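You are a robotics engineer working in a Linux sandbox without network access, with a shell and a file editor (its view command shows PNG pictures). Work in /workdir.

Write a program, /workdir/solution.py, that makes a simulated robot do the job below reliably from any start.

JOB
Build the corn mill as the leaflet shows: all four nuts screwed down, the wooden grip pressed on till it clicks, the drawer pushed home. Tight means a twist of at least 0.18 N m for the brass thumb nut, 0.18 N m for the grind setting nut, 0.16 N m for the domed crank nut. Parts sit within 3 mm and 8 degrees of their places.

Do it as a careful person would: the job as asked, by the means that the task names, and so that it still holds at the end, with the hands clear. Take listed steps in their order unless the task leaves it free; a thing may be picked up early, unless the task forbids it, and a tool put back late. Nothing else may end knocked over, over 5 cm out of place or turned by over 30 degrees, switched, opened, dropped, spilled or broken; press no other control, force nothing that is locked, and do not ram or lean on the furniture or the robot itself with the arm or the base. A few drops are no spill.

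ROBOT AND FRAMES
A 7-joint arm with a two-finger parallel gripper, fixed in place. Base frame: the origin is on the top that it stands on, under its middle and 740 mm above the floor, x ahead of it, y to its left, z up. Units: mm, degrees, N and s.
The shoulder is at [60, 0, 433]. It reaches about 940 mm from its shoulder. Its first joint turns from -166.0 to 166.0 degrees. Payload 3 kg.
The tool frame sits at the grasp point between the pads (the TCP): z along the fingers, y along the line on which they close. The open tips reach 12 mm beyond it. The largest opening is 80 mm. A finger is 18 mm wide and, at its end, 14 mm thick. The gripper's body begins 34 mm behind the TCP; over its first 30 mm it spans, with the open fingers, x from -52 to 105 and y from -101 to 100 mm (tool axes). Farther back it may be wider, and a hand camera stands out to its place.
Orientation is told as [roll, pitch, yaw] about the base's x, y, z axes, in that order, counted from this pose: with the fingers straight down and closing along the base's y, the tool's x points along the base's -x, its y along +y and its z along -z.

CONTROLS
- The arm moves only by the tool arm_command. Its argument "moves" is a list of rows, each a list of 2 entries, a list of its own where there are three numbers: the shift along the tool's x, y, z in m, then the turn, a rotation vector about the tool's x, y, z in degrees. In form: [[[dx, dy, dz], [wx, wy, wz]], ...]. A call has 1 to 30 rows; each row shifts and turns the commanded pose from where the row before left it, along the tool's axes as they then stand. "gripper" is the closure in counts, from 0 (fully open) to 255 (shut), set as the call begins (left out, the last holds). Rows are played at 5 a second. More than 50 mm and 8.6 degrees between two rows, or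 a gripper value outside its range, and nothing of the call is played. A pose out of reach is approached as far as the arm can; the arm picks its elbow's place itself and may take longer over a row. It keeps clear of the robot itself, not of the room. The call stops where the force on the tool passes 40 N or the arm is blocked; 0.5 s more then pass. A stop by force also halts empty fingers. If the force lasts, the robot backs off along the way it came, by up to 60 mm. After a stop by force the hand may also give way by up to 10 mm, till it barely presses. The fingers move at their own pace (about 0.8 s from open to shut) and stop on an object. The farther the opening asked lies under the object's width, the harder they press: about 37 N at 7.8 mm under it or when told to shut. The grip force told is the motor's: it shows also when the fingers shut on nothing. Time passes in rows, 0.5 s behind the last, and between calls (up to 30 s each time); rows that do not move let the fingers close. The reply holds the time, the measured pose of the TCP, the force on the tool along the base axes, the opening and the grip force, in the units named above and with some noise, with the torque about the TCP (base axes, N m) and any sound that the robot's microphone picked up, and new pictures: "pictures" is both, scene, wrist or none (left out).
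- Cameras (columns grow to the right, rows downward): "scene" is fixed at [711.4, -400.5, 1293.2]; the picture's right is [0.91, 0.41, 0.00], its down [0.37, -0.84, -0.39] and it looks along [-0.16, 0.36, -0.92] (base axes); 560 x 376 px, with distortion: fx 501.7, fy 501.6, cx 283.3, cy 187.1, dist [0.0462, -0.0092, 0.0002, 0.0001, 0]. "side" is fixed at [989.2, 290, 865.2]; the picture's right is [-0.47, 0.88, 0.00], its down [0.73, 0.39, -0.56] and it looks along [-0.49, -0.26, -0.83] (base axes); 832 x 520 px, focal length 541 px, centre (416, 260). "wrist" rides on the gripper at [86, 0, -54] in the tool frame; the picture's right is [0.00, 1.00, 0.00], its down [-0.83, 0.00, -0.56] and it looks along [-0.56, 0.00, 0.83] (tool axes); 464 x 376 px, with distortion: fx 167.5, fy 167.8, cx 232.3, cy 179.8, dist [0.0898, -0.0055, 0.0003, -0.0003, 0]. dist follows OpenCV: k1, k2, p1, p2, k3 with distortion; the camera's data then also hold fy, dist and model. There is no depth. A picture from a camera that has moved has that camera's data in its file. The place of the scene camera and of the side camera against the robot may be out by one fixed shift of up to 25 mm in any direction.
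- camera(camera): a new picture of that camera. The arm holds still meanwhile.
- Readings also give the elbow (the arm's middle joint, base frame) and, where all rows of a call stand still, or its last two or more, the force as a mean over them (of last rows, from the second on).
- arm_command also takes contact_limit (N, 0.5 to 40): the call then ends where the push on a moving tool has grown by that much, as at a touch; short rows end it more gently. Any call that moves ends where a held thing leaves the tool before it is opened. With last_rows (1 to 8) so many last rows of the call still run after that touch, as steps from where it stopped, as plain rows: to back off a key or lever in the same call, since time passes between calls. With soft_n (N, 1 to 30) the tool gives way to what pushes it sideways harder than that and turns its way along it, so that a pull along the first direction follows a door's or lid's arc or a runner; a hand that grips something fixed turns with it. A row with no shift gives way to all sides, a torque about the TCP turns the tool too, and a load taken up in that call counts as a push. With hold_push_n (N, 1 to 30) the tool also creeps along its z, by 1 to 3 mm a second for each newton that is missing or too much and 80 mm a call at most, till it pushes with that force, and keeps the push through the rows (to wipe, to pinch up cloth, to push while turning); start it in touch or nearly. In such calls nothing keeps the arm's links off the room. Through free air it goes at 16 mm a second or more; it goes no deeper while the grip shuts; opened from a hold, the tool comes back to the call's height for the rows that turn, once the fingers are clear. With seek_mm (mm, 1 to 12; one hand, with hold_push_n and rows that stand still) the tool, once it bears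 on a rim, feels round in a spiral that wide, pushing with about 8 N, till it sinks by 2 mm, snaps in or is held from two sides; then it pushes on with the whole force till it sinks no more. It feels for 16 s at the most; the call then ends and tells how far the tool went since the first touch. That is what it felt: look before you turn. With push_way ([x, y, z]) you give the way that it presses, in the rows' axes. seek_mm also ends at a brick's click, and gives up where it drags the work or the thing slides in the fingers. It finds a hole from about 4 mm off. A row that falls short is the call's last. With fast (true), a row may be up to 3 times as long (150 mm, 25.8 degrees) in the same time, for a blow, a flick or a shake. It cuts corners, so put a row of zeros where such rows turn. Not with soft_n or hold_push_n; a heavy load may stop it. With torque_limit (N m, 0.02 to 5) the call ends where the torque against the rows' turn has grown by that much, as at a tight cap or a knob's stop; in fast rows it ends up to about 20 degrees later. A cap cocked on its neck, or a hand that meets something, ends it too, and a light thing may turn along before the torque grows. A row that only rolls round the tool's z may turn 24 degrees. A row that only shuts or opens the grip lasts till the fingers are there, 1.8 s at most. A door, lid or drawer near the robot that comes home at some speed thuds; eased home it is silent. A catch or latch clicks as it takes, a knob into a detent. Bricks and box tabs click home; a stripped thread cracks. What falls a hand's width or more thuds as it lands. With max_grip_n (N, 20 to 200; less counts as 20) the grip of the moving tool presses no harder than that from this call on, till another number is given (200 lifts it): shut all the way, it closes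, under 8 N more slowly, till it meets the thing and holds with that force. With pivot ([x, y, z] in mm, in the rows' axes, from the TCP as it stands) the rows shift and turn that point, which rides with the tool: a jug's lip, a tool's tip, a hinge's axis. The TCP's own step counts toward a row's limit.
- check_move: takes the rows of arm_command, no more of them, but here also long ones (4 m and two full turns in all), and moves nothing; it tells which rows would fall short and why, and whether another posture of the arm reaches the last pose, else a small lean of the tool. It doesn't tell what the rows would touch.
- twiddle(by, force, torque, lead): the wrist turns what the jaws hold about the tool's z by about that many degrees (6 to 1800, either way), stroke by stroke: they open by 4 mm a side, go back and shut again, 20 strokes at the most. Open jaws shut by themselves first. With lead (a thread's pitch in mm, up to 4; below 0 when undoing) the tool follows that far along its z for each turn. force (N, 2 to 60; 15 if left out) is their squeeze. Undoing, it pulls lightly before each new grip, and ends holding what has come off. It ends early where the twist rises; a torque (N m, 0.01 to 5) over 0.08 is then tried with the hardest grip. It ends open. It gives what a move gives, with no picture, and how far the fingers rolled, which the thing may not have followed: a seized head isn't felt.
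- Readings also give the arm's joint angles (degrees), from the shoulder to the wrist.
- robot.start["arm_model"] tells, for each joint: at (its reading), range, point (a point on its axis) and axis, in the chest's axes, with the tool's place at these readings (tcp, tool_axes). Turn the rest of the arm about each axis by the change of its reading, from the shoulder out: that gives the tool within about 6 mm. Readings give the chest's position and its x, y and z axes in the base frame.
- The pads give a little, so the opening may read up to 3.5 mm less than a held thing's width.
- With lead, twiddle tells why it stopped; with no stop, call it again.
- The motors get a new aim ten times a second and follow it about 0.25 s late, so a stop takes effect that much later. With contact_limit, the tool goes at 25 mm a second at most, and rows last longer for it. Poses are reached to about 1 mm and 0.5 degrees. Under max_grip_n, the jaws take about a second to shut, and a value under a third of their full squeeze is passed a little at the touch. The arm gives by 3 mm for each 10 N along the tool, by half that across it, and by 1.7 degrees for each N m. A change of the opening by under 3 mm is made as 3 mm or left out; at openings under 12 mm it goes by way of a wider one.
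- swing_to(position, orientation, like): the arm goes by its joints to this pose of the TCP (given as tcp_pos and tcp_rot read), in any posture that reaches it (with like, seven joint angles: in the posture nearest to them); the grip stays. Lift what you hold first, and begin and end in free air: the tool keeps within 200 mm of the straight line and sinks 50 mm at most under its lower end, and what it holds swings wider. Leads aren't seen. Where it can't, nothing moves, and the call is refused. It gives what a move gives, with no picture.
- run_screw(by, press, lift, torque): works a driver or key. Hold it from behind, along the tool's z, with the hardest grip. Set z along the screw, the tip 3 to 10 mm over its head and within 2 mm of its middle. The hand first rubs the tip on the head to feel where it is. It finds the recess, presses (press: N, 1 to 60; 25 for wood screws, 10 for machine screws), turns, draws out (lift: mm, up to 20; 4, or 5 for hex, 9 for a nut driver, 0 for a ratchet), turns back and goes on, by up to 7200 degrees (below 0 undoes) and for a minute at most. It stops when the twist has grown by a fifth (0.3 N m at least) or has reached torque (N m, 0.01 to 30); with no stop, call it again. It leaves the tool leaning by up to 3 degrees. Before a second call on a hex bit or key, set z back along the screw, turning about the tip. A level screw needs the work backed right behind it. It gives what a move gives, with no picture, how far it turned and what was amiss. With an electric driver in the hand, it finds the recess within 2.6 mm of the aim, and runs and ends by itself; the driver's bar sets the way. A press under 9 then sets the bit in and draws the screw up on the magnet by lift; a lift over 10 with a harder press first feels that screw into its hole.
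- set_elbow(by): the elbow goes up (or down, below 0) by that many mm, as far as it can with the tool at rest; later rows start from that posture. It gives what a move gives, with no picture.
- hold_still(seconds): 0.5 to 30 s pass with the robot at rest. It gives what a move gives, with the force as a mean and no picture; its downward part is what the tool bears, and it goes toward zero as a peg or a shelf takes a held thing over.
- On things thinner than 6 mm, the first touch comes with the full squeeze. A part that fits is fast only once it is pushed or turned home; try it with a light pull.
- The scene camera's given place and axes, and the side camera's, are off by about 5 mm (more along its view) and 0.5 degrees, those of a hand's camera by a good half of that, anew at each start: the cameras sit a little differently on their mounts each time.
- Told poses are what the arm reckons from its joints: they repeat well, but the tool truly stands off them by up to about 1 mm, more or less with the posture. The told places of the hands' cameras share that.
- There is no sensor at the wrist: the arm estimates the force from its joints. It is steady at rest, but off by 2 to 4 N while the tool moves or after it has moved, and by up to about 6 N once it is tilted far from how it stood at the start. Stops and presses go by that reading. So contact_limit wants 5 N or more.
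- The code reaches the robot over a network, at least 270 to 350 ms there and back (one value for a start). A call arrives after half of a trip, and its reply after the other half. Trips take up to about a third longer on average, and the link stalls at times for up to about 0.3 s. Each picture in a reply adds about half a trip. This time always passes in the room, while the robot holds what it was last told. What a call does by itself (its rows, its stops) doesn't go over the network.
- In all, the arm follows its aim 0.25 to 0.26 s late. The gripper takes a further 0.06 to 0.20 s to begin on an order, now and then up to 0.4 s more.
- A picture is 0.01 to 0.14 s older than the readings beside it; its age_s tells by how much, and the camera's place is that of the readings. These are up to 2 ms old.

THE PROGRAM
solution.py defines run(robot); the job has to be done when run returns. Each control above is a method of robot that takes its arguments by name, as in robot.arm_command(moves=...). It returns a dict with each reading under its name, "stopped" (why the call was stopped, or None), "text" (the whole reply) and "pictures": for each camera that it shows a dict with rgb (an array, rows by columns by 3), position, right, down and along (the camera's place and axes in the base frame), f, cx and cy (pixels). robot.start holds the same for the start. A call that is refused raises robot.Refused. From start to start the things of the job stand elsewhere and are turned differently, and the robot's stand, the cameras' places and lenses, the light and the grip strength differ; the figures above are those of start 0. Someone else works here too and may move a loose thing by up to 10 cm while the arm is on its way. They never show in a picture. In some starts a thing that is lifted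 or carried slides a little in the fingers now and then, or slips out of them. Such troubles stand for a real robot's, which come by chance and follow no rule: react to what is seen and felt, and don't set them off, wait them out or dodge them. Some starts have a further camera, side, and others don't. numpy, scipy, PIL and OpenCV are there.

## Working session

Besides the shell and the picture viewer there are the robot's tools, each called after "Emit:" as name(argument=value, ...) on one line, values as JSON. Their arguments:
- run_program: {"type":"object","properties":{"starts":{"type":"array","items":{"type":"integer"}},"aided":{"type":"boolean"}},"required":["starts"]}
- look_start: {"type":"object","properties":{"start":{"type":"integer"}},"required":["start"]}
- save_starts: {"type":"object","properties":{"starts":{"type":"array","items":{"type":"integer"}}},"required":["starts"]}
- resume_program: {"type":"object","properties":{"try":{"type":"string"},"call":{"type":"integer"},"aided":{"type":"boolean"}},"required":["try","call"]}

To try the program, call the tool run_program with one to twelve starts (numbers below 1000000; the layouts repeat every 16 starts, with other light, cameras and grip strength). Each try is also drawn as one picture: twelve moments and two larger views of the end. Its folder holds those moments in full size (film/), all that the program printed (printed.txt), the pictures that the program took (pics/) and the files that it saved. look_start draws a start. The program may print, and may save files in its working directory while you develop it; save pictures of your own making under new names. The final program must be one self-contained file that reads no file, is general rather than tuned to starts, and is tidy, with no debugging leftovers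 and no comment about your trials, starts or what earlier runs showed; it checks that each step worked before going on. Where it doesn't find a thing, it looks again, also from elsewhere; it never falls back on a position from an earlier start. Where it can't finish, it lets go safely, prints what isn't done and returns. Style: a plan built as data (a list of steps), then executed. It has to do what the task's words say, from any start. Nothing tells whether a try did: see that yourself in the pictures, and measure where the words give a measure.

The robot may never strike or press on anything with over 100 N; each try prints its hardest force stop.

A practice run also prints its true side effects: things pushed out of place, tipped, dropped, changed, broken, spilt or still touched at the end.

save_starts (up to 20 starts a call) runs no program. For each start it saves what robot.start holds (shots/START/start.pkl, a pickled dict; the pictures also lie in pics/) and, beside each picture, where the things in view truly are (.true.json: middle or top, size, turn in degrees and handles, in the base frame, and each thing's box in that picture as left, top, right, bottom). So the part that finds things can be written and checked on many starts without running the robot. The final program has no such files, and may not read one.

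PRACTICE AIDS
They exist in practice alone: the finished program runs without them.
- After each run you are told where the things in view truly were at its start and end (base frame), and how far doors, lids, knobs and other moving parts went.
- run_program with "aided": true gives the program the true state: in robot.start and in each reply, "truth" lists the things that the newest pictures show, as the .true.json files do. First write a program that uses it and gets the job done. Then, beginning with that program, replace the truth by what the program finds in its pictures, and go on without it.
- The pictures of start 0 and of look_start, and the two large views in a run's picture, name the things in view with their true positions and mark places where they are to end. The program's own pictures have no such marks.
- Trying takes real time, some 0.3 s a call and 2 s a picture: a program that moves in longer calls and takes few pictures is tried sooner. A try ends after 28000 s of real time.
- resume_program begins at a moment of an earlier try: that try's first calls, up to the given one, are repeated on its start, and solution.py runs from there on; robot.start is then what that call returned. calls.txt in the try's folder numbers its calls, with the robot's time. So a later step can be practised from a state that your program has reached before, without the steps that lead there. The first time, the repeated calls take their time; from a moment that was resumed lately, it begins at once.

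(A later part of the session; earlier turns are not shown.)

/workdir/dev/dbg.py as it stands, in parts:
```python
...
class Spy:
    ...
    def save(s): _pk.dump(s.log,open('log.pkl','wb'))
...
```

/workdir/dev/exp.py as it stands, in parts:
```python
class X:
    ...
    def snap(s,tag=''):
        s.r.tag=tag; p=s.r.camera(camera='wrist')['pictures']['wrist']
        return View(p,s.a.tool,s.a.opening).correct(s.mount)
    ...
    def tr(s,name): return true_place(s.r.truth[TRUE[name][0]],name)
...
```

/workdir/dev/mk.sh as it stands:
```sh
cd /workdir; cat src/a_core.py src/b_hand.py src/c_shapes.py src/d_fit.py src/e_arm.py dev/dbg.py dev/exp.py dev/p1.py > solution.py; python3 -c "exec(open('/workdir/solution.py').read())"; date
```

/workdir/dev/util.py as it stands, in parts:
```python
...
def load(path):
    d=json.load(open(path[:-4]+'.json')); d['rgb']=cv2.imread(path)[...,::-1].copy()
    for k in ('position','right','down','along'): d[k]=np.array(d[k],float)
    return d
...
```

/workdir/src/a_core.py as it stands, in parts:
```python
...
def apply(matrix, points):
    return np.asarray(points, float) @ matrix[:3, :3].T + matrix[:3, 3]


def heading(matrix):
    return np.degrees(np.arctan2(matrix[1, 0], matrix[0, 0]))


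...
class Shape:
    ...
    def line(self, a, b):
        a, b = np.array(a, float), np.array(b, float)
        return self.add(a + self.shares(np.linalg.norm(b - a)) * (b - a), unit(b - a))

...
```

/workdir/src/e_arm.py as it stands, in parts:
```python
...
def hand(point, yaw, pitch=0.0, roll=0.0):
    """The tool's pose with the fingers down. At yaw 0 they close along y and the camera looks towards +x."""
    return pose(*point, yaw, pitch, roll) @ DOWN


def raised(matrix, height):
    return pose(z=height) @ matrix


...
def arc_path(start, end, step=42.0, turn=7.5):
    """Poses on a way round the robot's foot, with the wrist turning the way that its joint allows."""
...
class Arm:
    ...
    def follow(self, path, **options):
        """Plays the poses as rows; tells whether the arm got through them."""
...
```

Emit:
resume_program(try="007_start4", call=128, aided=true)

```text
start 4: the program ran to its end; ended at 488 s after 61 calls; force stops 0; side effects: none; picture: runs/009_start4/film.png
truly, at the start (base frame, mm): corn mill body middle [575.0, -122.0, 96.0], turned -175.0 degrees; meal drawer middle [895.0, -40.0, 31.0], turned 177.0 degrees; burr spring middle [389.0, -35.0, 16.0], turned 178.0 degrees; ring burr middle [772.0, -10.0, 20.0], turned 177.0 degrees; cone burr middle [386.0, -150.0, 35.0], turned 178.0 degrees; mill hopper middle [833.0, -169.0, 35.0], turned 177.0 degrees; mill crank middle [318.0, 32.0, 32.0], turned 178.0 degrees; brass thumb nut middle [319.0, -33.0, 16.0], turned 178.0 degrees; brass thumb nut middle [249.0, -31.0, 16.0], turned 178.0 degrees; grind setting nut middle [316.0, -138.0, 16.0], turned 178.0 degrees; domed crank nut middle [768.0, -80.0, 19.0], turned 177.0 degrees; wooden crank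 grip middle [246.0, -136.0, 27.0], turned 178.0 degrees; mill crank board middle [318.0, -68.0, 9.0], turned 178.0 degrees; corn mill leaflet middle [615.0, -380.0, 133.0], turned -179.0 degrees
truly, at the end (base frame, mm): corn mill body middle [575.0, -122.0, 96.0], turned -175.0 degrees; meal drawer middle [895.0, -40.0, 31.0], turned 177.0 degrees; ring burr middle [576.0, -127.0, 92.0], turned -174.0 degrees; cone burr middle [576.0, -126.0, 123.0], turned -175.0 degrees; mill hopper middle [577.0, -127.0, 125.0], turned -175.0 degrees; mill crank middle [318.0, 32.0, 32.0], turned 178.0 degrees; brass thumb nut middle [493.0, -134.0, 117.0], turned -142.0 degrees; brass thumb nut middle [249.0, -31.0, 16.0], turned 178.0 degrees; grind setting nut middle [316.0, -138.0, 16.0], turned 178.0 degrees; domed crank nut middle [768.0, -80.0, 19.0], turned 177.0 degrees; wooden crank grip middle [246.0, -136.0, 27.0], turned 178.0 degrees; mill crank board middle [318.0, -68.0, 9.0], turned 178.0 degrees; corn mill leaflet middle [615.0, -380.0, 133.0], turned -179.0 degrees; mill hopper board middle [837.0, -99.0, 7.0], turned 177.0 degrees; green hose plug middle [111.0, -174.0, 16.0], turned -78.0 degrees; green hose plug middle [73.0, -173.0, 16.0], turned -102.0 degrees
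-0.08,0.02] w39.4 g0.1 j7 -56
#49 twi0 {'by': 90,'lead': 1.5,'torque': 0.22} t439 p[492.9,-134.2,125.3] r[0.0,0.2,-40.2] F[-0.9,-0.8,0.2] M[0.06,-0.17,-0.13] w39.4 g0.1 j7 13
     > fingers rolled: 90.0
     > strokes: 2
#50 camera {'camera': 'scene'}
TRUTH {'name': 'brass thumb nut', 'centre': [493.0, -134.0, 118.0], 'size': [26.0, 26.0, 16.0], 'yaw': -138.0, 'tilt': 0, 'foot_top_z': [110.0, 126.0]}
TRUTH {'name': 'brass thumb nut', 'centre': [249.0, -31.0, 16.0], 'size': [26.0, 26.0, 16.0], 'yaw': 178.0, 'tilt': 0, 'foot_top_z': [8.0, 24.0]}
#51 arm4  t441 p[492.8,-134.6,125.3] r[-0.3,0.1,50.8] F[-0.3,0.1,0.0] M[0.0,0.01,-0.07] w39.4 g0.0 j7 -57
#52 twi0 {'by': 90,'lead': 1.5,'torque': 0.22} t450 p[492.7,-133.8,124.9] r[-0.2,0.1,-39.9] F[-0.6,-0.2,0.9] M[0.07,0.0,-0.14] w39.4 g0.2 j7 13
     > fingers rolled: 90.0
     > strokes: 2
#53 arm4  t451 p[492.9,-134.0,125.6] r[0.2,0.2,50.8] F[1.4,-1.2,0.7] M[0.1,0.14,-0.14] w39.4 g0.1 j7 -57
#54 twi0 {'by': 90,'lead': 1.5,'torque': 0.22} t459 p[492.8,-133.9,125.1] r[-0.1,0.0,-39.6] F[-0.4,0.0,-1.1] M[-0.05,-0.08,-0.16] w39.1 g0.0 j7 13
     > fingers rolled: 90.0
     > strokes: 2
#55 arm4  t461 p[493.1,-134.2,124.9] r[0.3,0.2,50.6] F[0.3,0.6,1.5] M[-0.11,-0.04,-0.03] w39.1 g0.0 j7 -57
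#56 twi0 {'by': 90,'lead': 1.5,'torque': 0.22} t469 p[492.9,-134.2,124.4] r[-0.1,0.2,-39.9] F[-0.5,-0.1,0.1] M[-0.08,-0.02,-0.04] w39.1 g0.1 j7 13
     > fingers rolled: 90.0
     > strokes: 2
#57 arm4  t471 p[493.3,-133.7,124.4] r[0.3,0.3,50.7] F[-0.1,0.4,0.4] M[-0.14,0.04,-0.16] w39.1 g0.0 j7 -57
#58 twi0 {'by': 90,'lead': 1.5,'torque': 0.22} t486 p[493.3,-134.3,123.7] r[0.0,0.2,-40.1] F[-1.8,-0.8,0.9] M[-0.02,-0.23,-0.12] w39.1 g0.0 j7 13
     > fingers rolled: 62.0
     > strokes: 3
     > stopped: the twist at the wrist rose to the torque asked for
#59 camera {'camera': 'scene'}
TRUTH {'name': 'brass thumb nut', 'centre': [493.0, -134.0, 117.0], 'size': [26.0, 26.0, 16.0], 'yaw': -142.0, 'tilt': 0, 'foot_top_z': [109.0, 125.0]}
TRUTH {'name': 'brass thumb nut', 'centre': [249.0, -31.0, 16.0], 'size': [26.0, 26.0, 16.0], 'yaw': 178.0, 'tilt': 0, 'foot_top_z': [8.0, 24.0]}
#60 camera {'camera': 'wrist'}
#61 camera {'camera': 'scene'}
TRUTH {'name': 'brass thumb nut', 'centre': [493.0, -134.0, 117.0], 'size': [26.0, 26.0, 16.0], 'yaw': -142.0, 'tilt': 0, 'foot_top_z': [109.0, 125.0]}
TRUTH {'name': 'brass thumb nut', 'centre': [249.0, -31.0, 16.0], 'size': [26.0, 26.0, 16.0], 'yaw': 178.0, 'tilt': 0, 'foot_top_z': [8.0, 24.0]}
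```

```bash
cd /workdir; cut -c1-330 runs/009_start4/printed.txt | grep -v "249.0, -31" | head -48;  grep TRUTH runs/009_start4/printed.txt | grep -v "249.0, -31" | cut -c35-; python3 - <<'E'
import pickle
L=pickle.load(open('/workdir/runs/009_start4/log.pkl','rb'))
for i in (2,57): print({k:v for k,v in L[i][1].items() if k not in('pictures','truth')})
E
```

```text
#1 arm18  t236 p[493.7,-134.0,148.4] r[0.0,0.2,50.2] F[-0.6,0.2,0.7] M[-0.06,-0.07,-0.15] w25.2 g30.9 j7 -119
#2 arm13 {'contact_limit': 5} t238 p[494.0,-133.8,142.8] r[0.0,0.2,50.2] F[-0.1,-0.3,0.1] M[0.12,0.03,-0.13] w25.2 g30.4 j7 -119
     > stopped in row 5: the force on the tool changed by as much as was asked; the commanded pose now lies on the row's line, as far along as the tool got
#3 arm3 {'hold_push_n': 6,'seek_mm': 3} t243 p[492.5,-135.6,132.1] r[0.0,0.2,50.2] F[-0.4,0.3,1.7] M[0.06,0.02,-0.09] w25.2 g30.9 j7 -120
     > the tool went since the first touch: [-1.7, -1.7, -10.9]
     > stopped in row 3: it sank and bears again, or is held from two sides; the commanded pose is now the measured one
#4 camera {'camera': 'wrist'}
#5 camera {'camera': 'scene'}
TRUTH {'name': 'brass thumb nut', 'centre': [493.0, -135.0, 123.0], 'size': [26.0, 26.0, 16.0], 'yaw': -132.0, 'tilt': 0, 'foot_top_z': [115.0, 131.0]}
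#6 arm13 {'contact_limit': 5} t245 p[492.5,-135.6,132.1] r[0.0,0.2,50.2] F[-0.1,0.4,1.6] M[0.06,0.02,-0.08] w25.2 g30.4 j7 -120
     > stopped in row 2: the force on the tool changed by as much as was asked; the commanded pose now lies on the row's line, as far along as the tool got
#7 twi0 {'by': 90,'lead': 1.5,'torque': 0.22} t253 p[492.4,-134.0,132.0] r[-0.2,0.0,-39.9] F[-0.1,-1.8,0.5] M[0.26,-0.02,-0.02] w39.4 g0.0 j7 -27
     > fingers rolled: 90.0
     > strokes: 2
dict_keys(['stopped', 'text', 'time_s', 'tcp_pos', 'tcp_rot', 'wrist_force', 'mean force', 'moment', 'gripper_width', 'grasp_force', 'joint angles', 'elbow', 'chest position', 'chest axes', 'fingers rolled', 'strokes', 'truth', 'pictures'])
#8 arm4  t254 p[492.5,-133.8,131.8] r[-0.1,0.0,50.8] F[0.3,0.0,0.4] M[-0.07,-0.03,-0.09] w39.4 g0.0 j7 -115
#9 twi0 {'by': 90,'lead': 1.5,'torque': 0.22} t262 p[493.1,-134.5,131.7] r[-0.2,0.1,-39.7] F[-0.5,-0.5,1.4] M[0.04,-0.07,-0.13] w39.4 g0.1 j7 -20
     > fingers rolled: 90.0
     > strokes: 2
#10 arm4  t264 p[492.8,-134.4,131.9] r[0.0,0.1,50.5] F[0.5,-0.2,0.2] M[0.11,0.01,-0.05] w39.4 g0.0 j7 -100
#11 twi0 {'by': 90,'lead': 1.5,'torque': 0.22} t272 p[493.1,-134.1,131.2] r[-0.2,-0.1,-40.0] F[-0.5,-0.1,0.7] M[0.12,-0.11,-0.01] w39.4 g0.1 j7 -11
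     > fingers rolled: 90.0
     > strokes: 2
#12 arm4  t274 p[492.2,-133.8,131.8] r[0.0,0.3,50.9] F[-0.4,0.2,0.2] M[0.02,-0.1,-0.08] w39.4 g0.0 j7 -86
#13 twi0 {'by': 90,'lead': 1.5,'torque': 0.22} t282 p[493.4,-134.2,130.9] r[-0.1,0.2,-39.8] F[-2.0,0.0,0.9] M[0.07,-0.31,-0.05] w39.4 g0.0 j7 -3
     > fingers rolled: 90.0
     > strokes: 2
#14 camera {'camera': 'scene'}
TRUTH {'name': 'brass thumb nut', 'centre': [493.0, -135.0, 122.0], 'size': [26.0, 26.0, 16.0], 'yaw': -134.0, 'tilt': 0, 'foot_top_z': [114.0, 130.0]}
#15 arm4  t284 p[493.6,-133.7,131.0] r[0.1,0.2,50.8] F[-1.6,-0.3,-0.6] M[0.01,-0.24,0.0] w39.4 g0.1 j7 -75
#16 twi0 {'by': 90,'lead': 1.5,'torque': 0.22} t292 p[493.9,-134.6,130.5] r[0.0,0.1,-39.8] F[-1.1,0.2,0.5] M[-0.04,-0.07,-0.09] w39.4 g0.1 j7 2
     > fingers rolled: 90.0
     > strokes: 2
#17 arm4  t294 p[493.9,-135.1,130.8] r[0.0,0.5,50.5] F[0.5,1.1,-0.2] M[-0.15,0.04,-0.09] w39.4 g0.0 j7 -68
#18 twi0 {'by': 90,'lead': 1.5,'torque': 0.22} t302 p[493.1,-134.1,130.2] r[0.0,0.2,-39.9] F[-0.2,-0.1,1.9] M[-0.05,0.0,0.01] w39.4 g0.0 j7 6
     > fingers rolled: 90.0
     > strokes: 2
#19 arm4  t303 p[493.3,-134.5,130.2] r[-0.2,0.1,50.5] F[0.0,-0.2,0.7] M[0.08,-0.03,-0.01] w39.4 g0.0 j7 -64
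#20 twi0 {'by': 90,'lead': 1.5,'torque': 0.22} t312 p[493.1,-134.2,129.8] r[-0.1,0.1,-39.8] F[0.0,1.1,-0.2] M[-0.15,0.02,0.0] w39.4 g0.0 j7 9
     > fingers rolled: 90.0
     > strokes: 2
#21 arm4  t313 p[493.6,-134.0,130.1] r[0.3,0.2,50.8] F[-0.7,0.6,0.8] M[-0.13,-0.09,-0.06] w39.4 g0.0 j7 -62
#22 twi0 {'by': 90,'lead': 1.5,'torque': 0.22} t321 p[493.3,-134.4,129.8] r[-0.1,0.0,-39.6] F[-0.5,-0.5,0.2] M[-0.04,-0.11,-0.08] w39.4 g0.0 j7 10
     > fingers rolled: 90.0
     > strokes: 2
#23 camera {'camera': 'scene'}
TRUTH {'name': 'brass thumb nut', 'centre': [493.0, -135.0, 121.0], 'size': [26.0, 26.0, 16.0], 'yaw': -135.0, 'tilt': 0, 'foot_top_z': [113.0, 129.0]}
#24 arm4  t323 p[493.6,-133.9,129.6] r[0.2,0.1,50.7] F[-1.7,0.2,0.9] M[-0.06,-0.16,-0.12] w39.4 g0.0 j7 -61
'centre': [493.0, -135.0, 123.0], 'size': [26.0, 26.0, 16.0], 'yaw': -132.0, 'tilt': 0, 'foot_top_z': [115.0, 131.0]}
'centre': [493.0, -135.0, 122.0], 'size': [26.0, 26.0, 16.0], 'yaw': -134.0, 'tilt': 0, 'foot_top_z': [114.0, 130.0]}
'centre': [493.0, -135.0, 121.0], 'size': [26.0, 26.0, 16.0], 'yaw': -135.0, 'tilt': 0, 'foot_top_z': [113.0, 129.0]}
'centre': [493.0, -135.0, 120.0], 'size': [26.0, 26.0, 16.0], 'yaw': -136.0, 'tilt': 0, 'foot_top_z': [112.0, 128.0]}
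'centre': [493.0, -134.0, 119.0], 'size': [26.0, 26.0, 16.0], 'yaw': -137.0, 'tilt': 0, 'foot_top_z': [111.0, 127.0]}
'centre': [493.0, -134.0, 118.0], 'size': [26.0, 26.0, 16.0], 'yaw': -138.0, 'tilt': 0, 'foot_top_z': [110.0, 126.0]}
'centre': [493.0, -134.0, 117.0], 'size': [26.0, 26.0, 16.0], 'yaw': -142.0, 'tilt': 0, 'foot_top_z': [109.0, 125.0]}
'centre': [493.0, -134.0, 117.0], 'size': [26.0, 26.0, 16.0], 'yaw': -142.0, 'tilt': 0, 'foot_top_z': [109.0, 125.0]}
{'stopped': 'stopped in row 3: it sank and bears again, or is held from two sides; the commanded pose is now the measured one', 'text': "time_s: 243.0\ntcp_pos: [492.5, -135.6, 132.1]\ntcp_rot: [0.0, 0.2, 50.2]\nwrist_force: [-0.4, 0.3, 1.7]\nmean force: [-0.92, 0.17, 4.33]\nmoment: [0.06, 0.02, -0.09]\ngripper_width: 25.2\ngrasp_force: 30.9\njoint angles: [63.7, 71.1, -71.1, 136.7, 89.8, 63.5, -119.9]\nelbow: [265.9, 241.0, 510.0]\njoints allow a turn about the tool's z of: [230.0, -90.0]\nthe tool went since the first touch: [-1.7, -1.7, -10.9]\nchest position: [-0.1, -0.1, 433.0]\nchest axes: [[1.0, 0.0, 0.0], [0.0, 1.0, 0.0], [0.0, 0.0, 1.0]]\nstopped in row 3: it sank and bears again, or is held from two sides; the commanded pose is now the measured one", 'time_s': 243.0, 'tcp_pos': [492.5, -135.6, 132.1], 'tcp_rot': [0.0, 0.2, 50.2], 'wrist_force': [-0.4, 0.3, 1.7], 'mean force': [-0.92, 0.17, 4.33], 'moment': [0.06, 0.02, -0.09], 'gripper_width': 25.2, 'grasp_force': 30.9, 'joint angles': [63.7, 71.1, -71.1, 136.7, 89.8, 63.5, -119.9], 'elbow': [265.9, 241.0, 510.0], "joints allow a turn about the tool's z of": [230.0, -90.0], 'the tool went since the first touch': [-1.7, -1.7, -10.9], 'chest position': [-0.1, -0.1, 433.0], 'chest axes': [[1.0, 0.0, 0.0], [0.0, 1.0, 0.0], [0.0, 0.0, 1.0]], 'stopped in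 row 3': 'it sank and bears again, or is held from two sides; the commanded pose is now the measured one'}
{'stopped': 'the twist at the wrist rose to the torque asked for', 'text': 'time_s: 486.1\ntcp_pos: [493.3, -134.3, 123.7]\ntcp_rot: [0.0, 0.2, -40.1]\nwrist_force: [-1.8, -0.8, 0.9]\nmean force: [-1.8, -0.74, 0.88]\nmoment: [-0.02, -0.23, -0.12]\ngripper_width: 39.1\ngrasp_force: 0.0\njoint angles: [-7.9, 24.2, -6.9, 143.5, 13.0, 13.0, 13.2]\nelbow: [261.1, -38.1, 688.2]\nchest position: [-0.1, -0.1, 433.0]\nchest axes: [[1.0, 0.0, 0.0], [0.0, 1.0, 0.0], [0.0, 0.0, 1.0]]\nfingers rolled: 62.0\nstrokes: 3\nstopped: the twist at the wrist rose to the torque asked for', 'time_s': 486.1, 'tcp_pos': [493.3, -134.3, 123.7], 'tcp_rot': [0.0, 0.2, -40.1], 'wrist_force': [-1.8, -0.8, 0.9], 'mean force': [-1.8, -0.74, 0.88], 'moment': [-0.02, -0.23, -0.12], 'gripper_width': 39.1, 'grasp_force': 0.0, 'joint angles': [-7.9, 24.2, -6.9, 143.5, 13.0, 13.0, 13.2], 'elbow': [261.1, -38.1, 688.2], 'chest position': [-0.1, -0.1, 433.0], 'chest axes': [[1.0, 0.0, 0.0], [0.0, 1.0, 0.0], [0.0, 0.0, 1.0]], 'fingers rolled': 62.0, 'strokes': 3}
```

```bash
cd /workdir
cat > dev/p1.py <<'E'
def run(robot):
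    x=X(robot); a=x.a
    try:
        x.r.log.append(('start',robot.start))
        B=x.tr('body'); by=heading(B)+180
        a.line(raised(a.aim,max(0,320-a.aim[2,3])),40)
        def go(p,yaw,tag):
            T=hand(apply(B,p),by+yaw); a.follow(arc_path(a.aim,T)+[T],gripper=0); x.snap(tag)
        go([0,0,320],0,'first')
        go([-150,-70,225],0,'far')
        go([0,0,225],-90,'cal'); go([0,0,225],0,'cal'); go([0,0,225],90,'cal'); go([0,0,225],180,'cal')
        go([150,-70,225],180,'near')
    finally: x.r.save()
E
sh dev/mk.sh
```

```text
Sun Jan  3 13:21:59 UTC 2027
```

Emit:
run_program(starts=[0,1,2,3,5,7,9,10,11,12,14,15], aided=true)

```text
start 0: the program ran to its end; ended at 26 s after 15 calls; force stops 0; side effects: none; picture: runs/010_start0/film.png
truly, at the start (base frame, mm): corn mill body middle [528.0, -86.0, 96.0], turned -165.0 degrees; meal drawer middle [835.0, 38.0, 31.0], turned -177.0 degrees; burr spring middle [332.0, -8.0, 16.0], turned -176.0 degrees; ring burr middle [709.0, 55.0, 20.0], turned -177.0 degrees; cone burr middle [341.0, -122.0, 35.0], turned -176.0 degrees; mill hopper middle [787.0, -96.0, 35.0], turned -177.0 degrees; mill crank middle [254.0, 51.0, 32.0], turned -176.0 degrees; brass thumb nut middle [262.0, -13.0, 16.0], turned -176.0 degrees; brass thumb nut middle [193.0, -19.0, 16.0], turned -176.0 degrees; grind setting nut middle [271.0, -118.0, 16.0], turned -176.0 degrees; domed crank nut middle [713.0, -15.0, 19.0], turned -177.0 degrees; wooden crank grip middle [201.0, -123.0, 27.0], turned -176.0 degrees
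truly, at the end (base frame, mm): corn mill body middle [528.0, -86.0, 96.0], turned -165.0 degrees; meal drawer middle [835.0, 38.0, 31.0], turned -177.0 degrees; burr spring middle [332.0, -8.0, 16.0], turned -176.0 degrees; ring burr middle [709.0, 55.0, 20.0], turned -177.0 degrees; cone burr middle [341.0, -122.0, 35.0], turned -176.0 degrees; mill hopper middle [787.0, -96.0, 35.0], turned -177.0 degrees; mill crank middle [254.0, 51.0, 32.0], turned -176.0 degrees; brass thumb nut middle [262.0, -13.0, 16.0], turned -176.0 degrees; brass thumb nut middle [193.0, -19.0, 16.0], turned -176.0 degrees; grind setting nut middle [271.0, -118.0, 16.0], turned -176.0 degrees; domed crank nut middle [713.0, -15.0, 19.0], turned -177.0 degrees; wooden crank grip middle [201.0, -123.0, 27.0], turned -176.0 degrees; mill crank board middle [265.0, -48.0, 9.0], turned -176.0 degrees; corn mill leaflet middle [580.0, -315.0, 133.0], turned 180.0 degrees; green hose plug middle [68.0, -190.0, 16.0], turned -72.0 degrees; green hose plug middle [30.0, -193.0, 16.0], turned -95.0 degrees
#1 arm1  t1 p[517.1,213.3,319.7] r[0.0,0.0,0.0] F[0.5,0.2,-0.5] M[-0.1,0.07,-0.04] w80.0 g0.2 j7 25
#2 arm9 {'gripper': 0} t4 p[529.0,-90.8,319.8] r[0.1,-0.1,15.2] F[-0.1,0.9,-0.9] M[-0.06,0.02,-0.02] w80.0 g0.1 j7 -26
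#3 camera {'camera': 'wrist'}
#4 arm6 {'gripper': 0} t6 p[655.7,15.5,224.7] r[0.1,0.0,15.1] F[-1.5,0.1,0.0] M[0.02,-0.28,0.13] w80.0 g0.0 j7 -18
#5 camera {'camera': 'wrist'}
#6 arm14 {'gripper': 0} t11 p[529.3,-91.3,225.1] r[-0.1,-0.2,-75.1] F[0.2,0.6,0.1] M[-0.1,-0.03,0.07] w80.0 g0.1 j7 56
#7 camera {'camera': 'wrist'}
#8 arm13 {'gripper': 0} t15 p[529.5,-91.0,225.2] r[-0.1,-0.1,15.1] F[0.2,1.9,0.1] M[-0.29,0.01,0.11] w80.0 g0.1 j7 -30
#9 camera {'camera': 'wrist'}
#10 arm13 {'gripper': 0} t19 p[529.3,-90.8,224.9] r[-0.1,0.0,105.1] F[-1.3,1.2,-0.8] M[-0.07,-0.14,-0.04] w80.0 g0.1 j7 -118
#11 camera {'camera': 'wrist'}
#12 arm13 {'gripper': 0} t23 p[529.1,-91.5,225.1] r[-0.1,0.2,-165.0] F[-1.0,1.3,-0.1] M[-0.23,-0.13,-0.01] w80.0 g0.1 j7 -206
#13 camera {'camera': 'wrist'}
#14 arm5 {'gripper': 0} t25 p[366.1,-61.9,225.1] r[0.0,0.3,-165.0] F[0.2,1.6,-0.4] M[-0.19,-0.05,-0.11] w80.0 g0.0 j7 -208
#15 camera {'camera': 'wrist'}

start 1: the program ran to its end; ended at 26 s after 15 calls; force stops 0; side effects: none; picture: runs/010_start1/film.png
truly, at the start (base frame, mm): corn mill body middle [603.0, -89.0, 96.0], turned -169.0 degrees; meal drawer middle [919.0, 18.0, 31.0], turned -180.0 degrees; burr spring middle [415.0, 3.0, 16.0], turned -179.0 degrees; ring burr middle [794.0, 40.0, 20.0], turned -180.0 degrees; cone burr middle [418.0, -111.0, 35.0], turned -179.0 degrees; mill hopper middle [864.0, -114.0, 35.0], turned -180.0 degrees; mill crank middle [340.0, 67.0, 32.0], turned -179.0 degrees; brass thumb nut middle [345.0, 2.0, 16.0], turned -179.0 degrees; brass thumb nut middle [275.0, 0.0, 16.0], turned -179.0 degrees; grind setting nut middle [348.0, -103.0, 16.0], turned -179.0 degrees; domed crank nut middle [794.0, -30.0, 19.0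], turned -180.0 degrees; wooden crank grip middle [278.0, -105.0, 27.0], turned -179.0 degrees; corn mill leaflet middle [567.0, -315.0, 133.0], turned -178.0 degrees; green hose middle [127.0, -303.0, 12.0]; green hose plug middle [142.0, -165.0, 16.0], turned -75.0 degrees; green hose plug middle [104.0, -166.0, 16.0], turned -98.0 degrees
truly, at the end (base frame, mm): corn mill body middle [603.0, -89.0, 96.0], turned -169.0 degrees; meal drawer middle [919.0, 18.0, 31.0], turned -180.0 degrees; burr spring middle [415.0, 3.0, 16.0], turned -179.0 degrees; ring burr middle [794.0, 40.0, 20.0], turned -180.0 degrees; cone burr middle [418.0, -111.0, 35.0], turned -179.0 degrees; mill hopper middle [864.0, -114.0, 35.0], turned -180.0 degrees; mill crank middle [340.0, 67.0, 32.0], turned -179.0 degrees; brass thumb nut middle [345.0, 2.0, 16.0], turned -179.0 degrees; brass thumb nut middle [275.0, 0.0, 16.0], turned -179.0 degrees; grind setting nut middle [348.0, -103.0, 16.0], turned -179.0 degrees; domed crank nut middle [794.0, -30.0, 19.0], turned -180.0 degrees; wooden crank grip middle [278.0, -105.0, 27.0], turned -179.0 degrees; mill crank board middle [346.0, -33.0, 9.0], turned -179.0 degrees; corn mill leaflet middle [567.0, -315.0, 133.0], turned -178.0 degrees; green hose plug middle [142.0, -165.0, 16.0], turned -75.0 degrees; green hose plug middle [104.0, -166.0, 16.0], turned -98.0 degrees
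#1 arm1  t1 p[342.3,-318.8,353.8] r[0.0,0.0,0.0] F[0.3,0.1,-0.2] M[-0.01,0.04,0.0] w80.1 g0.1 j7 -48
#2 arm11 {'gripper': 0} t4 p[603.7,-94.1,319.8] r[0.0,-0.1,11.0] F[-2.1,1.3,-0.4] M[-0.23,-0.27,-0.12] w80.1 g0.0 j7 -18
#3 camera {'camera': 'wrist'}
#4 arm6 {'gripper': 0} t7 p[737.9,3.4,224.2] r[0.0,-0.1,11.0] F[-1.6,2.1,-1.6] M[-0.3,-0.16,-0.13] w80.1 g0.1 j7 -2
#5 camera {'camera': 'wrist'}
#6 arm14 {'gripper': 0} t11 p[603.7,-94.4,224.8] r[-0.1,0.1,-79.1] F[-1.7,1.9,-0.9] M[-0.15,-0.29,0.05] w80.1 g0.0 j7 69
#7 camera {'camera': 'wrist'}
#8 arm13 {'gripper': 0} t15 p[603.5,-94.9,225.0] r[0.0,-0.1,11.3] F[-2.5,1.6,-0.7] M[-0.14,-0.26,-0.08] w80.1 g0.1 j7 -15
#9 camera {'camera': 'wrist'}
#10 arm13 {'gripper': 0} t19 p[603.9,-94.5,224.8] r[0.0,0.2,101.0] F[-1.7,2.4,0.1] M[-0.14,-0.3,0.04] w80.1 g0.0 j7 -98
#11 camera {'camera': 'wrist'}
#12 arm13 {'gripper': 0} t22 p[603.6,-94.5,224.7] r[0.1,0.1,-168.9] F[-1.7,1.7,-0.2] M[-0.1,-0.26,0.0] w80.1 g0.1 j7 -179
#13 camera {'camera': 'wrist'}
#14 arm5 {'gripper': 0} t25 p[442.9,-54.5,224.6] r[0.1,0.2,-169.0] F[-0.8,1.5,-0.1] M[-0.11,-0.24,-0.01] w80.1 g0.0 j7 -208
#15 camera {'camera': 'wrist'}

start 2: the program ran to its end; ended at 25 s after 15 calls; force stops 0; side effects: none; picture: runs/010_start2/film.png
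truly, at the start (base frame, mm): corn mill body middle [223.0, -488.0, 96.0], turned 138.0 degrees; meal drawer middle [539.0, -621.0, 31.0], turned 141.0 degrees; burr spring middle [191.0, -274.0, 16.0], turned 133.0 degrees; ring burr middle [457.0, -524.0, 20.0], turned 141.0 degrees; cone burr middle [107.0, -352.0, 35.0], turned 133.0 degrees; mill hopper middle [413.0, -689.0, 35.0], turned 141.0 degrees; mill crank middle [188.0, -175.0, 32.0], turned 133.0 degrees; brass thumb nut middle [143.0, -222.0, 16.0], turned 133.0 degrees; brass thumb nut middle [95.0, -171.0, 16.0], turned 133.0 degrees; grind setting nut middle [66.0, -294.0, 16.0], turned 133.0 degrees; domed crank nut middle [412.0, -579.0, 19.0], turned 141.0 degrees; wooden crank grip middle [19.0, -243.0, 27.0], turned 133.0 degrees; mill crank board middle [118.0, -246.0, 9.0], turned 133.0 degrees; corn mill leaflet middle [88.0, -655.0, 133.0], turned 133.0 degrees
truly, at the end (base frame, mm): corn mill body middle [223.0, -488.0, 96.0], turned 138.0 degrees; meal drawer middle [539.0, -621.0, 31.0], turned 141.0 degrees; burr spring middle [191.0, -274.0, 16.0], turned 133.0 degrees; ring burr middle [457.0, -524.0, 20.0], turned 141.0 degrees; cone burr middle [107.0, -352.0, 35.0], turned 133.0 degrees; mill hopper middle [413.0, -689.0, 35.0], turned 141.0 degrees; mill crank middle [188.0, -175.0, 32.0], turned 133.0 degrees; brass thumb nut middle [143.0, -222.0, 16.0], turned 133.0 degrees; brass thumb nut middle [95.0, -171.0, 16.0], turned 133.0 degrees; grind setting nut middle [66.0, -294.0, 16.0], turned 133.0 degrees; domed crank nut middle [412.0, -579.0, 19.0], turned 141.0 degrees; wooden crank grip middle [19.0, -243.0, 27.0], turned 133.0 degrees; mill crank board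 middle [118.0, -246.0, 9.0], turned 133.0 degrees; corn mill leaflet middle [88.0, -655.0, 133.0], turned 133.0 degrees; green hose plug middle [-108.0, -176.0, 16.0], turned -123.0 degrees; mill hopper board middle [457.0, -635.0, 7.0], turned 141.0 degrees
#1 arm1  t1 p[107.0,-384.3,356.0] r[0.1,-0.1,-0.3] F[-0.3,0.0,0.4] M[0.05,-0.05,0.01] w79.9 g0.0 j7 -82
#2 arm8 {'gripper': 0} t3 p[219.7,-491.2,319.7] r[0.2,0.1,-41.8] F[-0.7,-0.4,0.1] M[0.01,0.14,-0.02] w79.9 g0.0 j7 -30
#3 camera {'camera': 'wrist'}
#4 arm6 {'gripper': 0} t6 p[377.9,-539.9,224.7] r[0.2,0.1,-41.7] F[0.2,0.3,0.8] M[-0.05,0.12,-0.04] w79.9 g0.2 j7 -13
#5 camera {'camera': 'wrist'}
#6 arm14 {'gripper': 0} t10 p[219.5,-490.9,225.7] r[0.2,-0.1,-132.0] F[0.3,-0.1,0.6] M[0.01,0.06,0.01] w79.9 g0.0 j7 57
#7 camera {'camera': 'wrist'}
#8 arm14 {'gripper': 0} t14 p[219.1,-491.3,225.2] r[-0.2,0.1,-41.8] F[0.7,-0.5,0.9] M[0.03,0.03,0.01] w79.9 g0.1 j7 -28
#9 camera {'camera': 'wrist'}
#10 arm13 {'gripper': 0} t18 p[219.3,-491.3,225.2] r[-0.2,0.1,48.0] F[-0.5,0.5,-0.8] M[-0.08,-0.08,-0.11] w79.9 g0.1 j7 -114
#11 camera {'camera': 'wrist'}
#12 arm13 {'gripper': 0} t22 p[219.4,-491.1,225.4] r[0.2,0.0,138.1] F[-0.1,0.8,0.4] M[-0.07,0.0,-0.05] w79.9 g0.0 j7 -197
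#13 camera {'camera': 'wrist'}
#14 arm5 {'gripper': 0} t24 p[175.9,-392.2,224.9] r[0.2,0.1,138.0] F[-0.2,0.0,1.0] M[-0.02,0.02,-0.22] w79.9 g0.0 j7 -208
     > out of reach, approached as far as the arm can: row 3 (row 3: joint 7 at its end (1 is at the shoulder); short by 16.0 mm and 0.0 degrees)
#15 camera {'camera': 'wrist'}

start 3: the program ran to its end; ended at 25 s after 15 calls; force stops 0; side effects: none; picture: runs/010_start3/film.png
truly, at the start (base frame, mm): corn mill body middle [211.0, -475.0, 96.0], turned 132.0 degrees; meal drawer middle [547.0, -658.0, 31.0], turned 119.0 degrees; burr spring middle [196.0, -267.0, 16.0], turned 134.0 degrees; ring burr middle [507.0, -537.0, 20.0], turned 119.0 degrees; cone burr middle [113.0, -347.0, 35.0], turned 134.0 degrees; mill hopper middle [405.0, -674.0, 35.0], turned 119.0 degrees; mill crank middle [193.0, -169.0, 32.0], turned 134.0 degrees; brass thumb nut middle [148.0, -217.0, 16.0], turned 134.0 degrees; brass thumb nut middle [100.0, -166.0, 16.0], turned 134.0 degrees; grind setting nut middle [72.0, -289.0, 16.0], turned 134.0 degrees; domed crank nut middle [446.0, -571.0, 19.0], turned 119.0 degrees; wooden crank grip middle [23.0, -238.0, 27.0], turned 134.0 degrees; mill crank board middle [122.0, -241.0, 9.0], turned 134.0 degrees; corn mill leaflet middle [103.0, -660.0, 133.0], turned 135.0 degrees
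truly, at the end (base frame, mm): corn mill body middle [211.0, -475.0, 96.0], turned 132.0 degrees; meal drawer middle [547.0, -658.0, 31.0], turned 119.0 degrees; burr spring middle [196.0, -267.0, 16.0], turned 134.0 degrees; ring burr middle [507.0, -537.0, 20.0], turned 119.0 degrees; cone burr middle [113.0, -347.0, 35.0], turned 134.0 degrees; mill hopper middle [405.0, -674.0, 35.0], turned 119.0 degrees; mill crank middle [193.0, -169.0, 32.0], turned 134.0 degrees; brass thumb nut middle [148.0, -217.0, 16.0], turned 134.0 degrees; brass thumb nut middle [100.0, -166.0, 16.0], turned 134.0 degrees; grind setting nut middle [72.0, -289.0, 16.0], turned 134.0 degrees; domed crank nut middle [446.0, -571.0, 19.0], turned 119.0 degrees; wooden crank grip middle [23.0, -238.0, 27.0], turned 134.0 degrees; mill crank board middle [122.0, -241.0, 9.0], turned 134.0 degrees; corn mill leaflet middle [103.0, -660.0, 133.0], turned 135.0 degrees; green hose plug middle [-112.0, -177.0, 16.0], turned -123.0 degrees; green hose plug middle [-138.0, -149.0, 16.0], turned -146.0 degrees
#1 arm1  t1 p[274.5,-383.1,373.6] r[0.0,0.0,0.0] F[0.0,-0.1,0.0] M[0.0,0.01,0.01] w80.0 g0.1 j7 -61
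#2 arm8 {'gripper': 0} t3 p[207.1,-478.5,319.9] r[-0.1,0.1,-48.1] F[-0.9,-0.9,0.0] M[0.1,-0.06,0.2] w80.0 g0.1 j7 -25
#3 camera {'camera': 'wrist'}
#4 arm6 {'gripper': 0} t6 p[359.7,-542.7,224.3] r[-0.2,0.2,-48.0] F[-1.5,1.3,-3.3] M[-0.16,-0.18,0.09] w80.0 g0.0 j7 -13
#5 camera {'camera': 'wrist'}
#6 arm14 {'gripper': 0} t10 p[207.2,-478.7,224.7] r[-0.2,0.0,-138.2] F[-1.0,-2.8,-0.5] M[0.45,-0.17,0.17] w80.0 g0.2 j7 59
#7 camera {'camera': 'wrist'}
#8 arm13 {'gripper': 0} t14 p[207.1,-478.8,225.0] r[0.3,0.1,-47.9] F[0.0,-0.8,1.5] M[0.31,-0.03,0.18] w80.0 g0.0 j7 -28
#9 camera {'camera': 'wrist'}
#10 arm14 {'gripper': 0} t18 p[206.9,-478.2,224.3] r[0.0,0.0,42.0] F[-0.5,-2.3,-0.8] M[0.19,-0.11,0.11] w80.0 g0.1 j7 -114
#11 camera {'camera': 'wrist'}
#12 arm13 {'gripper': 0} t22 p[207.1,-478.5,224.3] r[0.1,0.1,132.0] F[2.1,-0.2,-2.9] M[0.01,0.02,0.05] w80.0 g0.0 j7 -200
#13 camera {'camera': 'wrist'}
#14 arm5 {'gripper': 0} t25 p[158.7,-319.9,224.8] r[0.1,0.2,131.9] F[-0.4,-1.9,-1.1] M[0.49,-0.2,-0.03] w80.0 g0.1 j7 -210
#15 camera {'camera': 'wrist'}

start 5: the program ran to its end; ended at 25 s after 15 calls; force stops 0; side effects: none; picture: runs/010_start5/film.png
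truly, at the start (base frame, mm): corn mill body middle [574.0, -125.0, 96.0], turned -177.0 degrees; meal drawer middle [907.0, 13.0, 31.0], turned -177.0 degrees; burr spring middle [412.0, -17.0, 16.0], turned 180.0 degrees; ring burr middle [781.0, 30.0, 20.0], turned -177.0 degrees; cone burr middle [412.0, -132.0, 35.0], turned 180.0 degrees; mill hopper middle [859.0, -121.0, 35.0], turned -177.0 degrees; mill crank middle [339.0, 49.0, 32.0], turned 180.0 degrees; brass thumb nut middle [342.0, -16.0, 16.0], turned 180.0 degrees; brass thumb nut middle [272.0, -16.0, 16.0], turned 180.0 degrees; grind setting nut middle [342.0, -121.0, 16.0], turned 180.0 degrees; domed crank nut middle [785.0, -40.0, 19.0], turned -177.0 degrees; wooden crank grip middle [272.0, -121.0, 27.0], turned 180.0 degrees; mill crank board middle [342.0, -51.0, 9.0], turned 180.0 degrees; corn mill leaflet middle [549.0, -349.0, 133.0], turned 180.0 degrees
truly, at the end (base frame, mm): corn mill body middle [574.0, -125.0, 96.0], turned -177.0 degrees; meal drawer middle [907.0, 13.0, 31.0], turned -177.0 degrees; burr spring middle [412.0, -17.0, 16.0], turned 180.0 degrees; ring burr middle [781.0, 30.0, 20.0], turned -177.0 degrees; cone burr middle [412.0, -132.0, 35.0], turned 180.0 degrees; mill hopper middle [859.0, -121.0, 35.0], turned -177.0 degrees; mill crank middle [339.0, 49.0, 32.0], turned 180.0 degrees; brass thumb nut middle [342.0, -16.0, 16.0], turned 180.0 degrees; brass thumb nut middle [272.0, -16.0, 16.0], turned 180.0 degrees; grind setting nut middle [342.0, -121.0, 16.0], turned 180.0 degrees; domed crank nut middle [785.0, -40.0, 19.0], turned -177.0 degrees; wooden crank grip middle [272.0, -121.0, 27.0], turned 180.0 degrees; mill crank board middle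 [342.0, -51.0, 9.0], turned 180.0 degrees; corn mill leaflet middle [549.0, -349.0, 133.0], turned 180.0 degrees; green hose plug middle [136.0, -169.0, 16.0], turned -75.0 degrees; green hose plug middle [98.0, -169.0, 16.0], turned -99.0 degrees
#1 arm1  t1 p[484.9,21.3,322.7] r[-0.1,-0.1,0.0] F[0.0,0.0,0.0] M[0.0,0.0,0.0] w80.0 g0.2 j7 2
#2 arm6 {'gripper': 0} t3 p[574.1,-130.7,319.9] r[0.2,0.1,3.1] F[-1.8,-0.3,-1.0] M[0.11,-0.17,0.14] w80.0 g0.0 j7 -18
#3 camera {'camera': 'wrist'}
#4 arm6 {'gripper': 0} t6 p[720.4,-52.0,224.6] r[0.1,0.1,3.1] F[-3.7,0.2,-1.3] M[0.01,-0.52,-0.02] w80.0 g0.0 j7 -9
#5 camera {'camera': 'wrist'}
#6 arm14 {'gripper': 0} t10 p[573.8,-129.7,225.2] r[0.1,0.1,-87.0] F[-2.1,-0.4,-4.0] M[0.17,-0.55,0.18] w80.0 g0.1 j7 64
#7 camera {'camera': 'wrist'}
#8 arm13 {'gripper': 0} t14 p[573.9,-130.1,224.7] r[0.2,0.1,3.0] F[-2.1,0.0,-1.8] M[0.11,-0.32,0.11] w80.0 g0.1 j7 -20
#9 camera {'camera': 'wrist'}
#10 arm13 {'gripper': 0} t18 p[574.1,-129.8,224.8] r[-0.1,0.1,93.1] F[-2.1,-0.4,0.6] M[0.19,-0.28,0.0] w80.0 g0.0 j7 -105
#11 camera {'camera': 'wrist'}
#12 arm14 {'gripper': 0} t22 p[573.8,-130.2,224.9] r[-0.1,0.0,-176.8] F[-3.0,0.8,-2.2] M[0.0,-0.49,0.1] w80.0 g0.1 j7 -190
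#13 camera {'camera': 'wrist'}
#14 arm5 {'gripper': 0} t24 p[420.6,-68.2,225.1] r[-0.1,0.1,-176.9] F[-1.9,0.6,-1.2] M[-0.13,-0.33,0.11] w80.0 g0.1 j7 -198
#15 camera {'camera': 'wrist'}

start 7: the program ran to its end; ended at 25 s after 15 calls; force stops 0; side effects: none; picture: runs/010_start7/film.png
truly, at the start (base frame, mm): corn mill body middle [589.0, -146.0, 96.0], turned -178.0 degrees; meal drawer middle [918.0, -19.0, 31.0], turned 176.0 degrees; burr spring middle [412.0, -26.0, 16.0], turned 179.0 degrees; ring burr middle [795.0, 13.0, 20.0], turned 176.0 degrees; cone burr middle [410.0, -140.0, 35.0], turned 179.0 degrees; mill hopper middle [854.0, -146.0, 35.0], turned 176.0 degrees; mill crank middle [340.0, 41.0, 32.0], turned 179.0 degrees; brass thumb nut middle [342.0, -24.0, 16.0], turned 179.0 degrees; brass thumb nut middle [272.0, -22.0, 16.0], turned 179.0 degrees; grind setting nut middle [340.0, -129.0, 16.0], turned 179.0 degrees; domed crank nut middle [790.0, -57.0, 19.0], turned 176.0 degrees; wooden crank grip middle [270.0, -127.0, 27.0], turned 179.0 degrees; corn mill leaflet middle [631.0, -376.0, 133.0], turned -178.0 degrees; mill crank board middle [342.0, -59.0, 9.0], turned 179.0 degrees; green hose plug middle [131.0, -180.0, 16.0], turned -77.0 degrees; green hose middle [110.0, -318.0, 12.0]
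truly, at the end (base frame, mm): corn mill body middle [589.0, -146.0, 96.0], turned -178.0 degrees; meal drawer middle [918.0, -19.0, 31.0], turned 176.0 degrees; burr spring middle [412.0, -26.0, 16.0], turned 179.0 degrees; ring burr middle [795.0, 13.0, 20.0], turned 176.0 degrees; cone burr middle [410.0, -140.0, 35.0], turned 179.0 degrees; mill hopper middle [854.0, -146.0, 35.0], turned 176.0 degrees; mill crank middle [340.0, 41.0, 32.0], turned 179.0 degrees; brass thumb nut middle [342.0, -24.0, 16.0], turned 179.0 degrees; brass thumb nut middle [272.0, -22.0, 16.0], turned 179.0 degrees; grind setting nut middle [340.0, -129.0, 16.0], turned 179.0 degrees; domed crank nut middle [790.0, -57.0, 19.0], turned 176.0 degrees; wooden crank grip middle [270.0, -127.0, 27.0], turned 179.0 degrees; mill crank board middle [342.0, -59.0, 9.0], turned 179.0 degrees; corn mill leaflet middle [631.0, -376.0, 133.0], turned -178.0 degrees; green hose plug middle [131.0, -180.0, 16.0], turned -77.0 degrees; green hose plug middle [93.0, -180.0, 16.0], turned -101.0 degrees
#1 arm1  t1 p[417.8,-294.2,320.0] r[0.0,0.0,0.0] F[-1.0,-0.5,-0.1] M[0.28,-0.08,0.02] w80.0 g0.1 j7 -39
#2 arm7 {'gripper': 0} t3 p[589.4,-150.5,320.4] r[0.2,0.0,2.0] F[-0.4,-0.5,0.4] M[0.21,-0.03,0.09] w80.0 g0.1 j7 -17
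#3 camera {'camera': 'wrist'}
#4 arm6 {'gripper': 0} t6 p[736.8,-75.9,224.9] r[0.2,0.1,2.0] F[-0.1,-0.1,-0.3] M[0.05,0.04,-0.08] w80.0 g0.0 j7 -4
#5 camera {'camera': 'wrist'}
#6 arm14 {'gripper': 0} t10 p[589.8,-151.1,224.9] r[0.2,-0.1,-87.9] F[0.6,0.4,1.0] M[0.17,0.07,0.04] w80.0 g0.1 j7 69
#7 camera {'camera': 'wrist'}
#8 arm13 {'gripper': 0} t14 p[589.7,-151.0,224.6] r[0.1,-0.1,2.0] F[-0.5,0.6,-0.9] M[0.1,-0.01,0.02] w80.0 g0.0 j7 -15
#9 camera {'camera': 'wrist'}
#10 arm13 {'gripper': 0} t18 p[589.5,-150.8,225.1] r[0.1,0.2,92.2] F[-1.0,0.1,-0.7] M[0.13,-0.15,0.04] w80.0 g0.0 j7 -99
#11 camera {'camera': 'wrist'}
#12 arm13 {'gripper': 0} t22 p[589.2,-151.3,225.4] r[0.1,0.1,-177.9] F[-1.0,0.0,0.3] M[0.16,-0.06,0.08] w80.0 g0.0 j7 -181
#13 camera {'camera': 'wrist'}
#14 arm5 {'gripper': 0} t24 p[437.2,-86.5,225.0] r[0.0,0.0,-178.0] F[0.0,-0.6,-1.0] M[0.05,0.04,0.13] w80.0 g0.1 j7 -199
#15 camera {'camera': 'wrist'}

start 9: the program ran to its end; ended at 24 s after 15 calls; force stops 0; side effects: none; picture: runs/010_start9/film.png
truly, at the start (base frame, mm): corn mill body middle [582.0, -116.0, 96.0], turned -171.0 degrees; meal drawer middle [910.0, -29.0, 31.0], turned 176.0 degrees; burr spring middle [411.0, -22.0, 16.0], turned 179.0 degrees; ring burr middle [787.0, 3.0, 20.0], turned 176.0 degrees; cone burr middle [410.0, -137.0, 35.0], turned 179.0 degrees; mill hopper middle [846.0, -157.0, 35.0], turned 176.0 degrees; mill crank middle [339.0, 44.0, 32.0], turned 179.0 degrees; brass thumb nut middle [341.0, -21.0, 16.0], turned 179.0 degrees; brass thumb nut middle [271.0, -20.0, 16.0], turned 179.0 degrees; grind setting nut middle [340.0, -126.0, 16.0], turned 179.0 degrees; domed crank nut middle [782.0, -67.0, 19.0], turned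 176.0 degrees; wooden crank grip middle [270.0, -125.0, 27.0], turned 179.0 degrees; corn mill leaflet middle [556.0, -363.0, 133.0], turned 174.0 degrees; mill crank board middle [341.0, -56.0, 9.0], turned 179.0 degrees
truly, at the end (base frame, mm): corn mill body middle [582.0, -116.0, 96.0], turned -171.0 degrees; meal drawer middle [910.0, -29.0, 31.0], turned 176.0 degrees; burr spring middle [411.0, -22.0, 16.0], turned 179.0 degrees; ring burr middle [787.0, 3.0, 20.0], turned 176.0 degrees; cone burr middle [410.0, -137.0, 35.0], turned 179.0 degrees; mill hopper middle [846.0, -157.0, 35.0], turned 176.0 degrees; mill crank middle [339.0, 44.0, 32.0], turned 179.0 degrees; brass thumb nut middle [341.0, -21.0, 16.0], turned 179.0 degrees; brass thumb nut middle [271.0, -20.0, 16.0], turned 179.0 degrees; grind setting nut middle [340.0, -126.0, 16.0], turned 179.0 degrees; domed crank nut middle [782.0, -67.0, 19.0], turned 176.0 degrees; wooden crank grip middle [270.0, -125.0, 27.0], turned 179.0 degrees; mill crank board middle [341.0, -56.0, 9.0], turned 179.0 degrees; corn mill leaflet middle [556.0, -363.0, 133.0], turned 174.0 degrees; green hose plug middle [131.0, -179.0, 16.0], turned -77.0 degrees; green hose plug middle [93.0, -179.0, 16.0], turned -101.0 degrees
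#1 arm1  t1 p[465.3,-137.4,374.7] r[-0.1,-0.2,0.0] F[0.2,0.0,-0.5] M[0.0,0.02,0.0] w80.0 g0.0 j7 -13
#2 arm5 {'gripper': 0} t3 p[583.2,-120.6,318.9] r[0.1,0.3,9.2] F[-0.7,1.1,-0.7] M[-0.11,-0.21,0.25] w80.0 g0.1 j7 -24
#3 camera {'camera': 'wrist'}
#4 arm6 {'gripper': 0} t5 p[720.1,-27.8,224.8] r[0.1,0.2,9.1] F[1.2,0.3,0.7] M[-0.17,-0.05,0.23] w80.0 g0.0 j7 -17
#5 camera {'camera': 'wrist'}
#6 arm14 {'gripper': 0} t9 p[583.3,-120.4,225.1] r[-0.2,0.2,-80.9] F[1.2,-1.0,-0.9] M[0.15,0.06,-0.03] w80.0 g0.1 j7 54
#7 camera {'camera': 'wrist'}
#8 arm13 {'gripper': 0} t13 p[583.2,-120.6,224.8] r[-0.1,0.2,9.2] F[1.3,1.8,-2.4] M[-0.3,-0.16,-0.1] w80.0 g0.1 j7 -28
#9 camera {'camera': 'wrist'}
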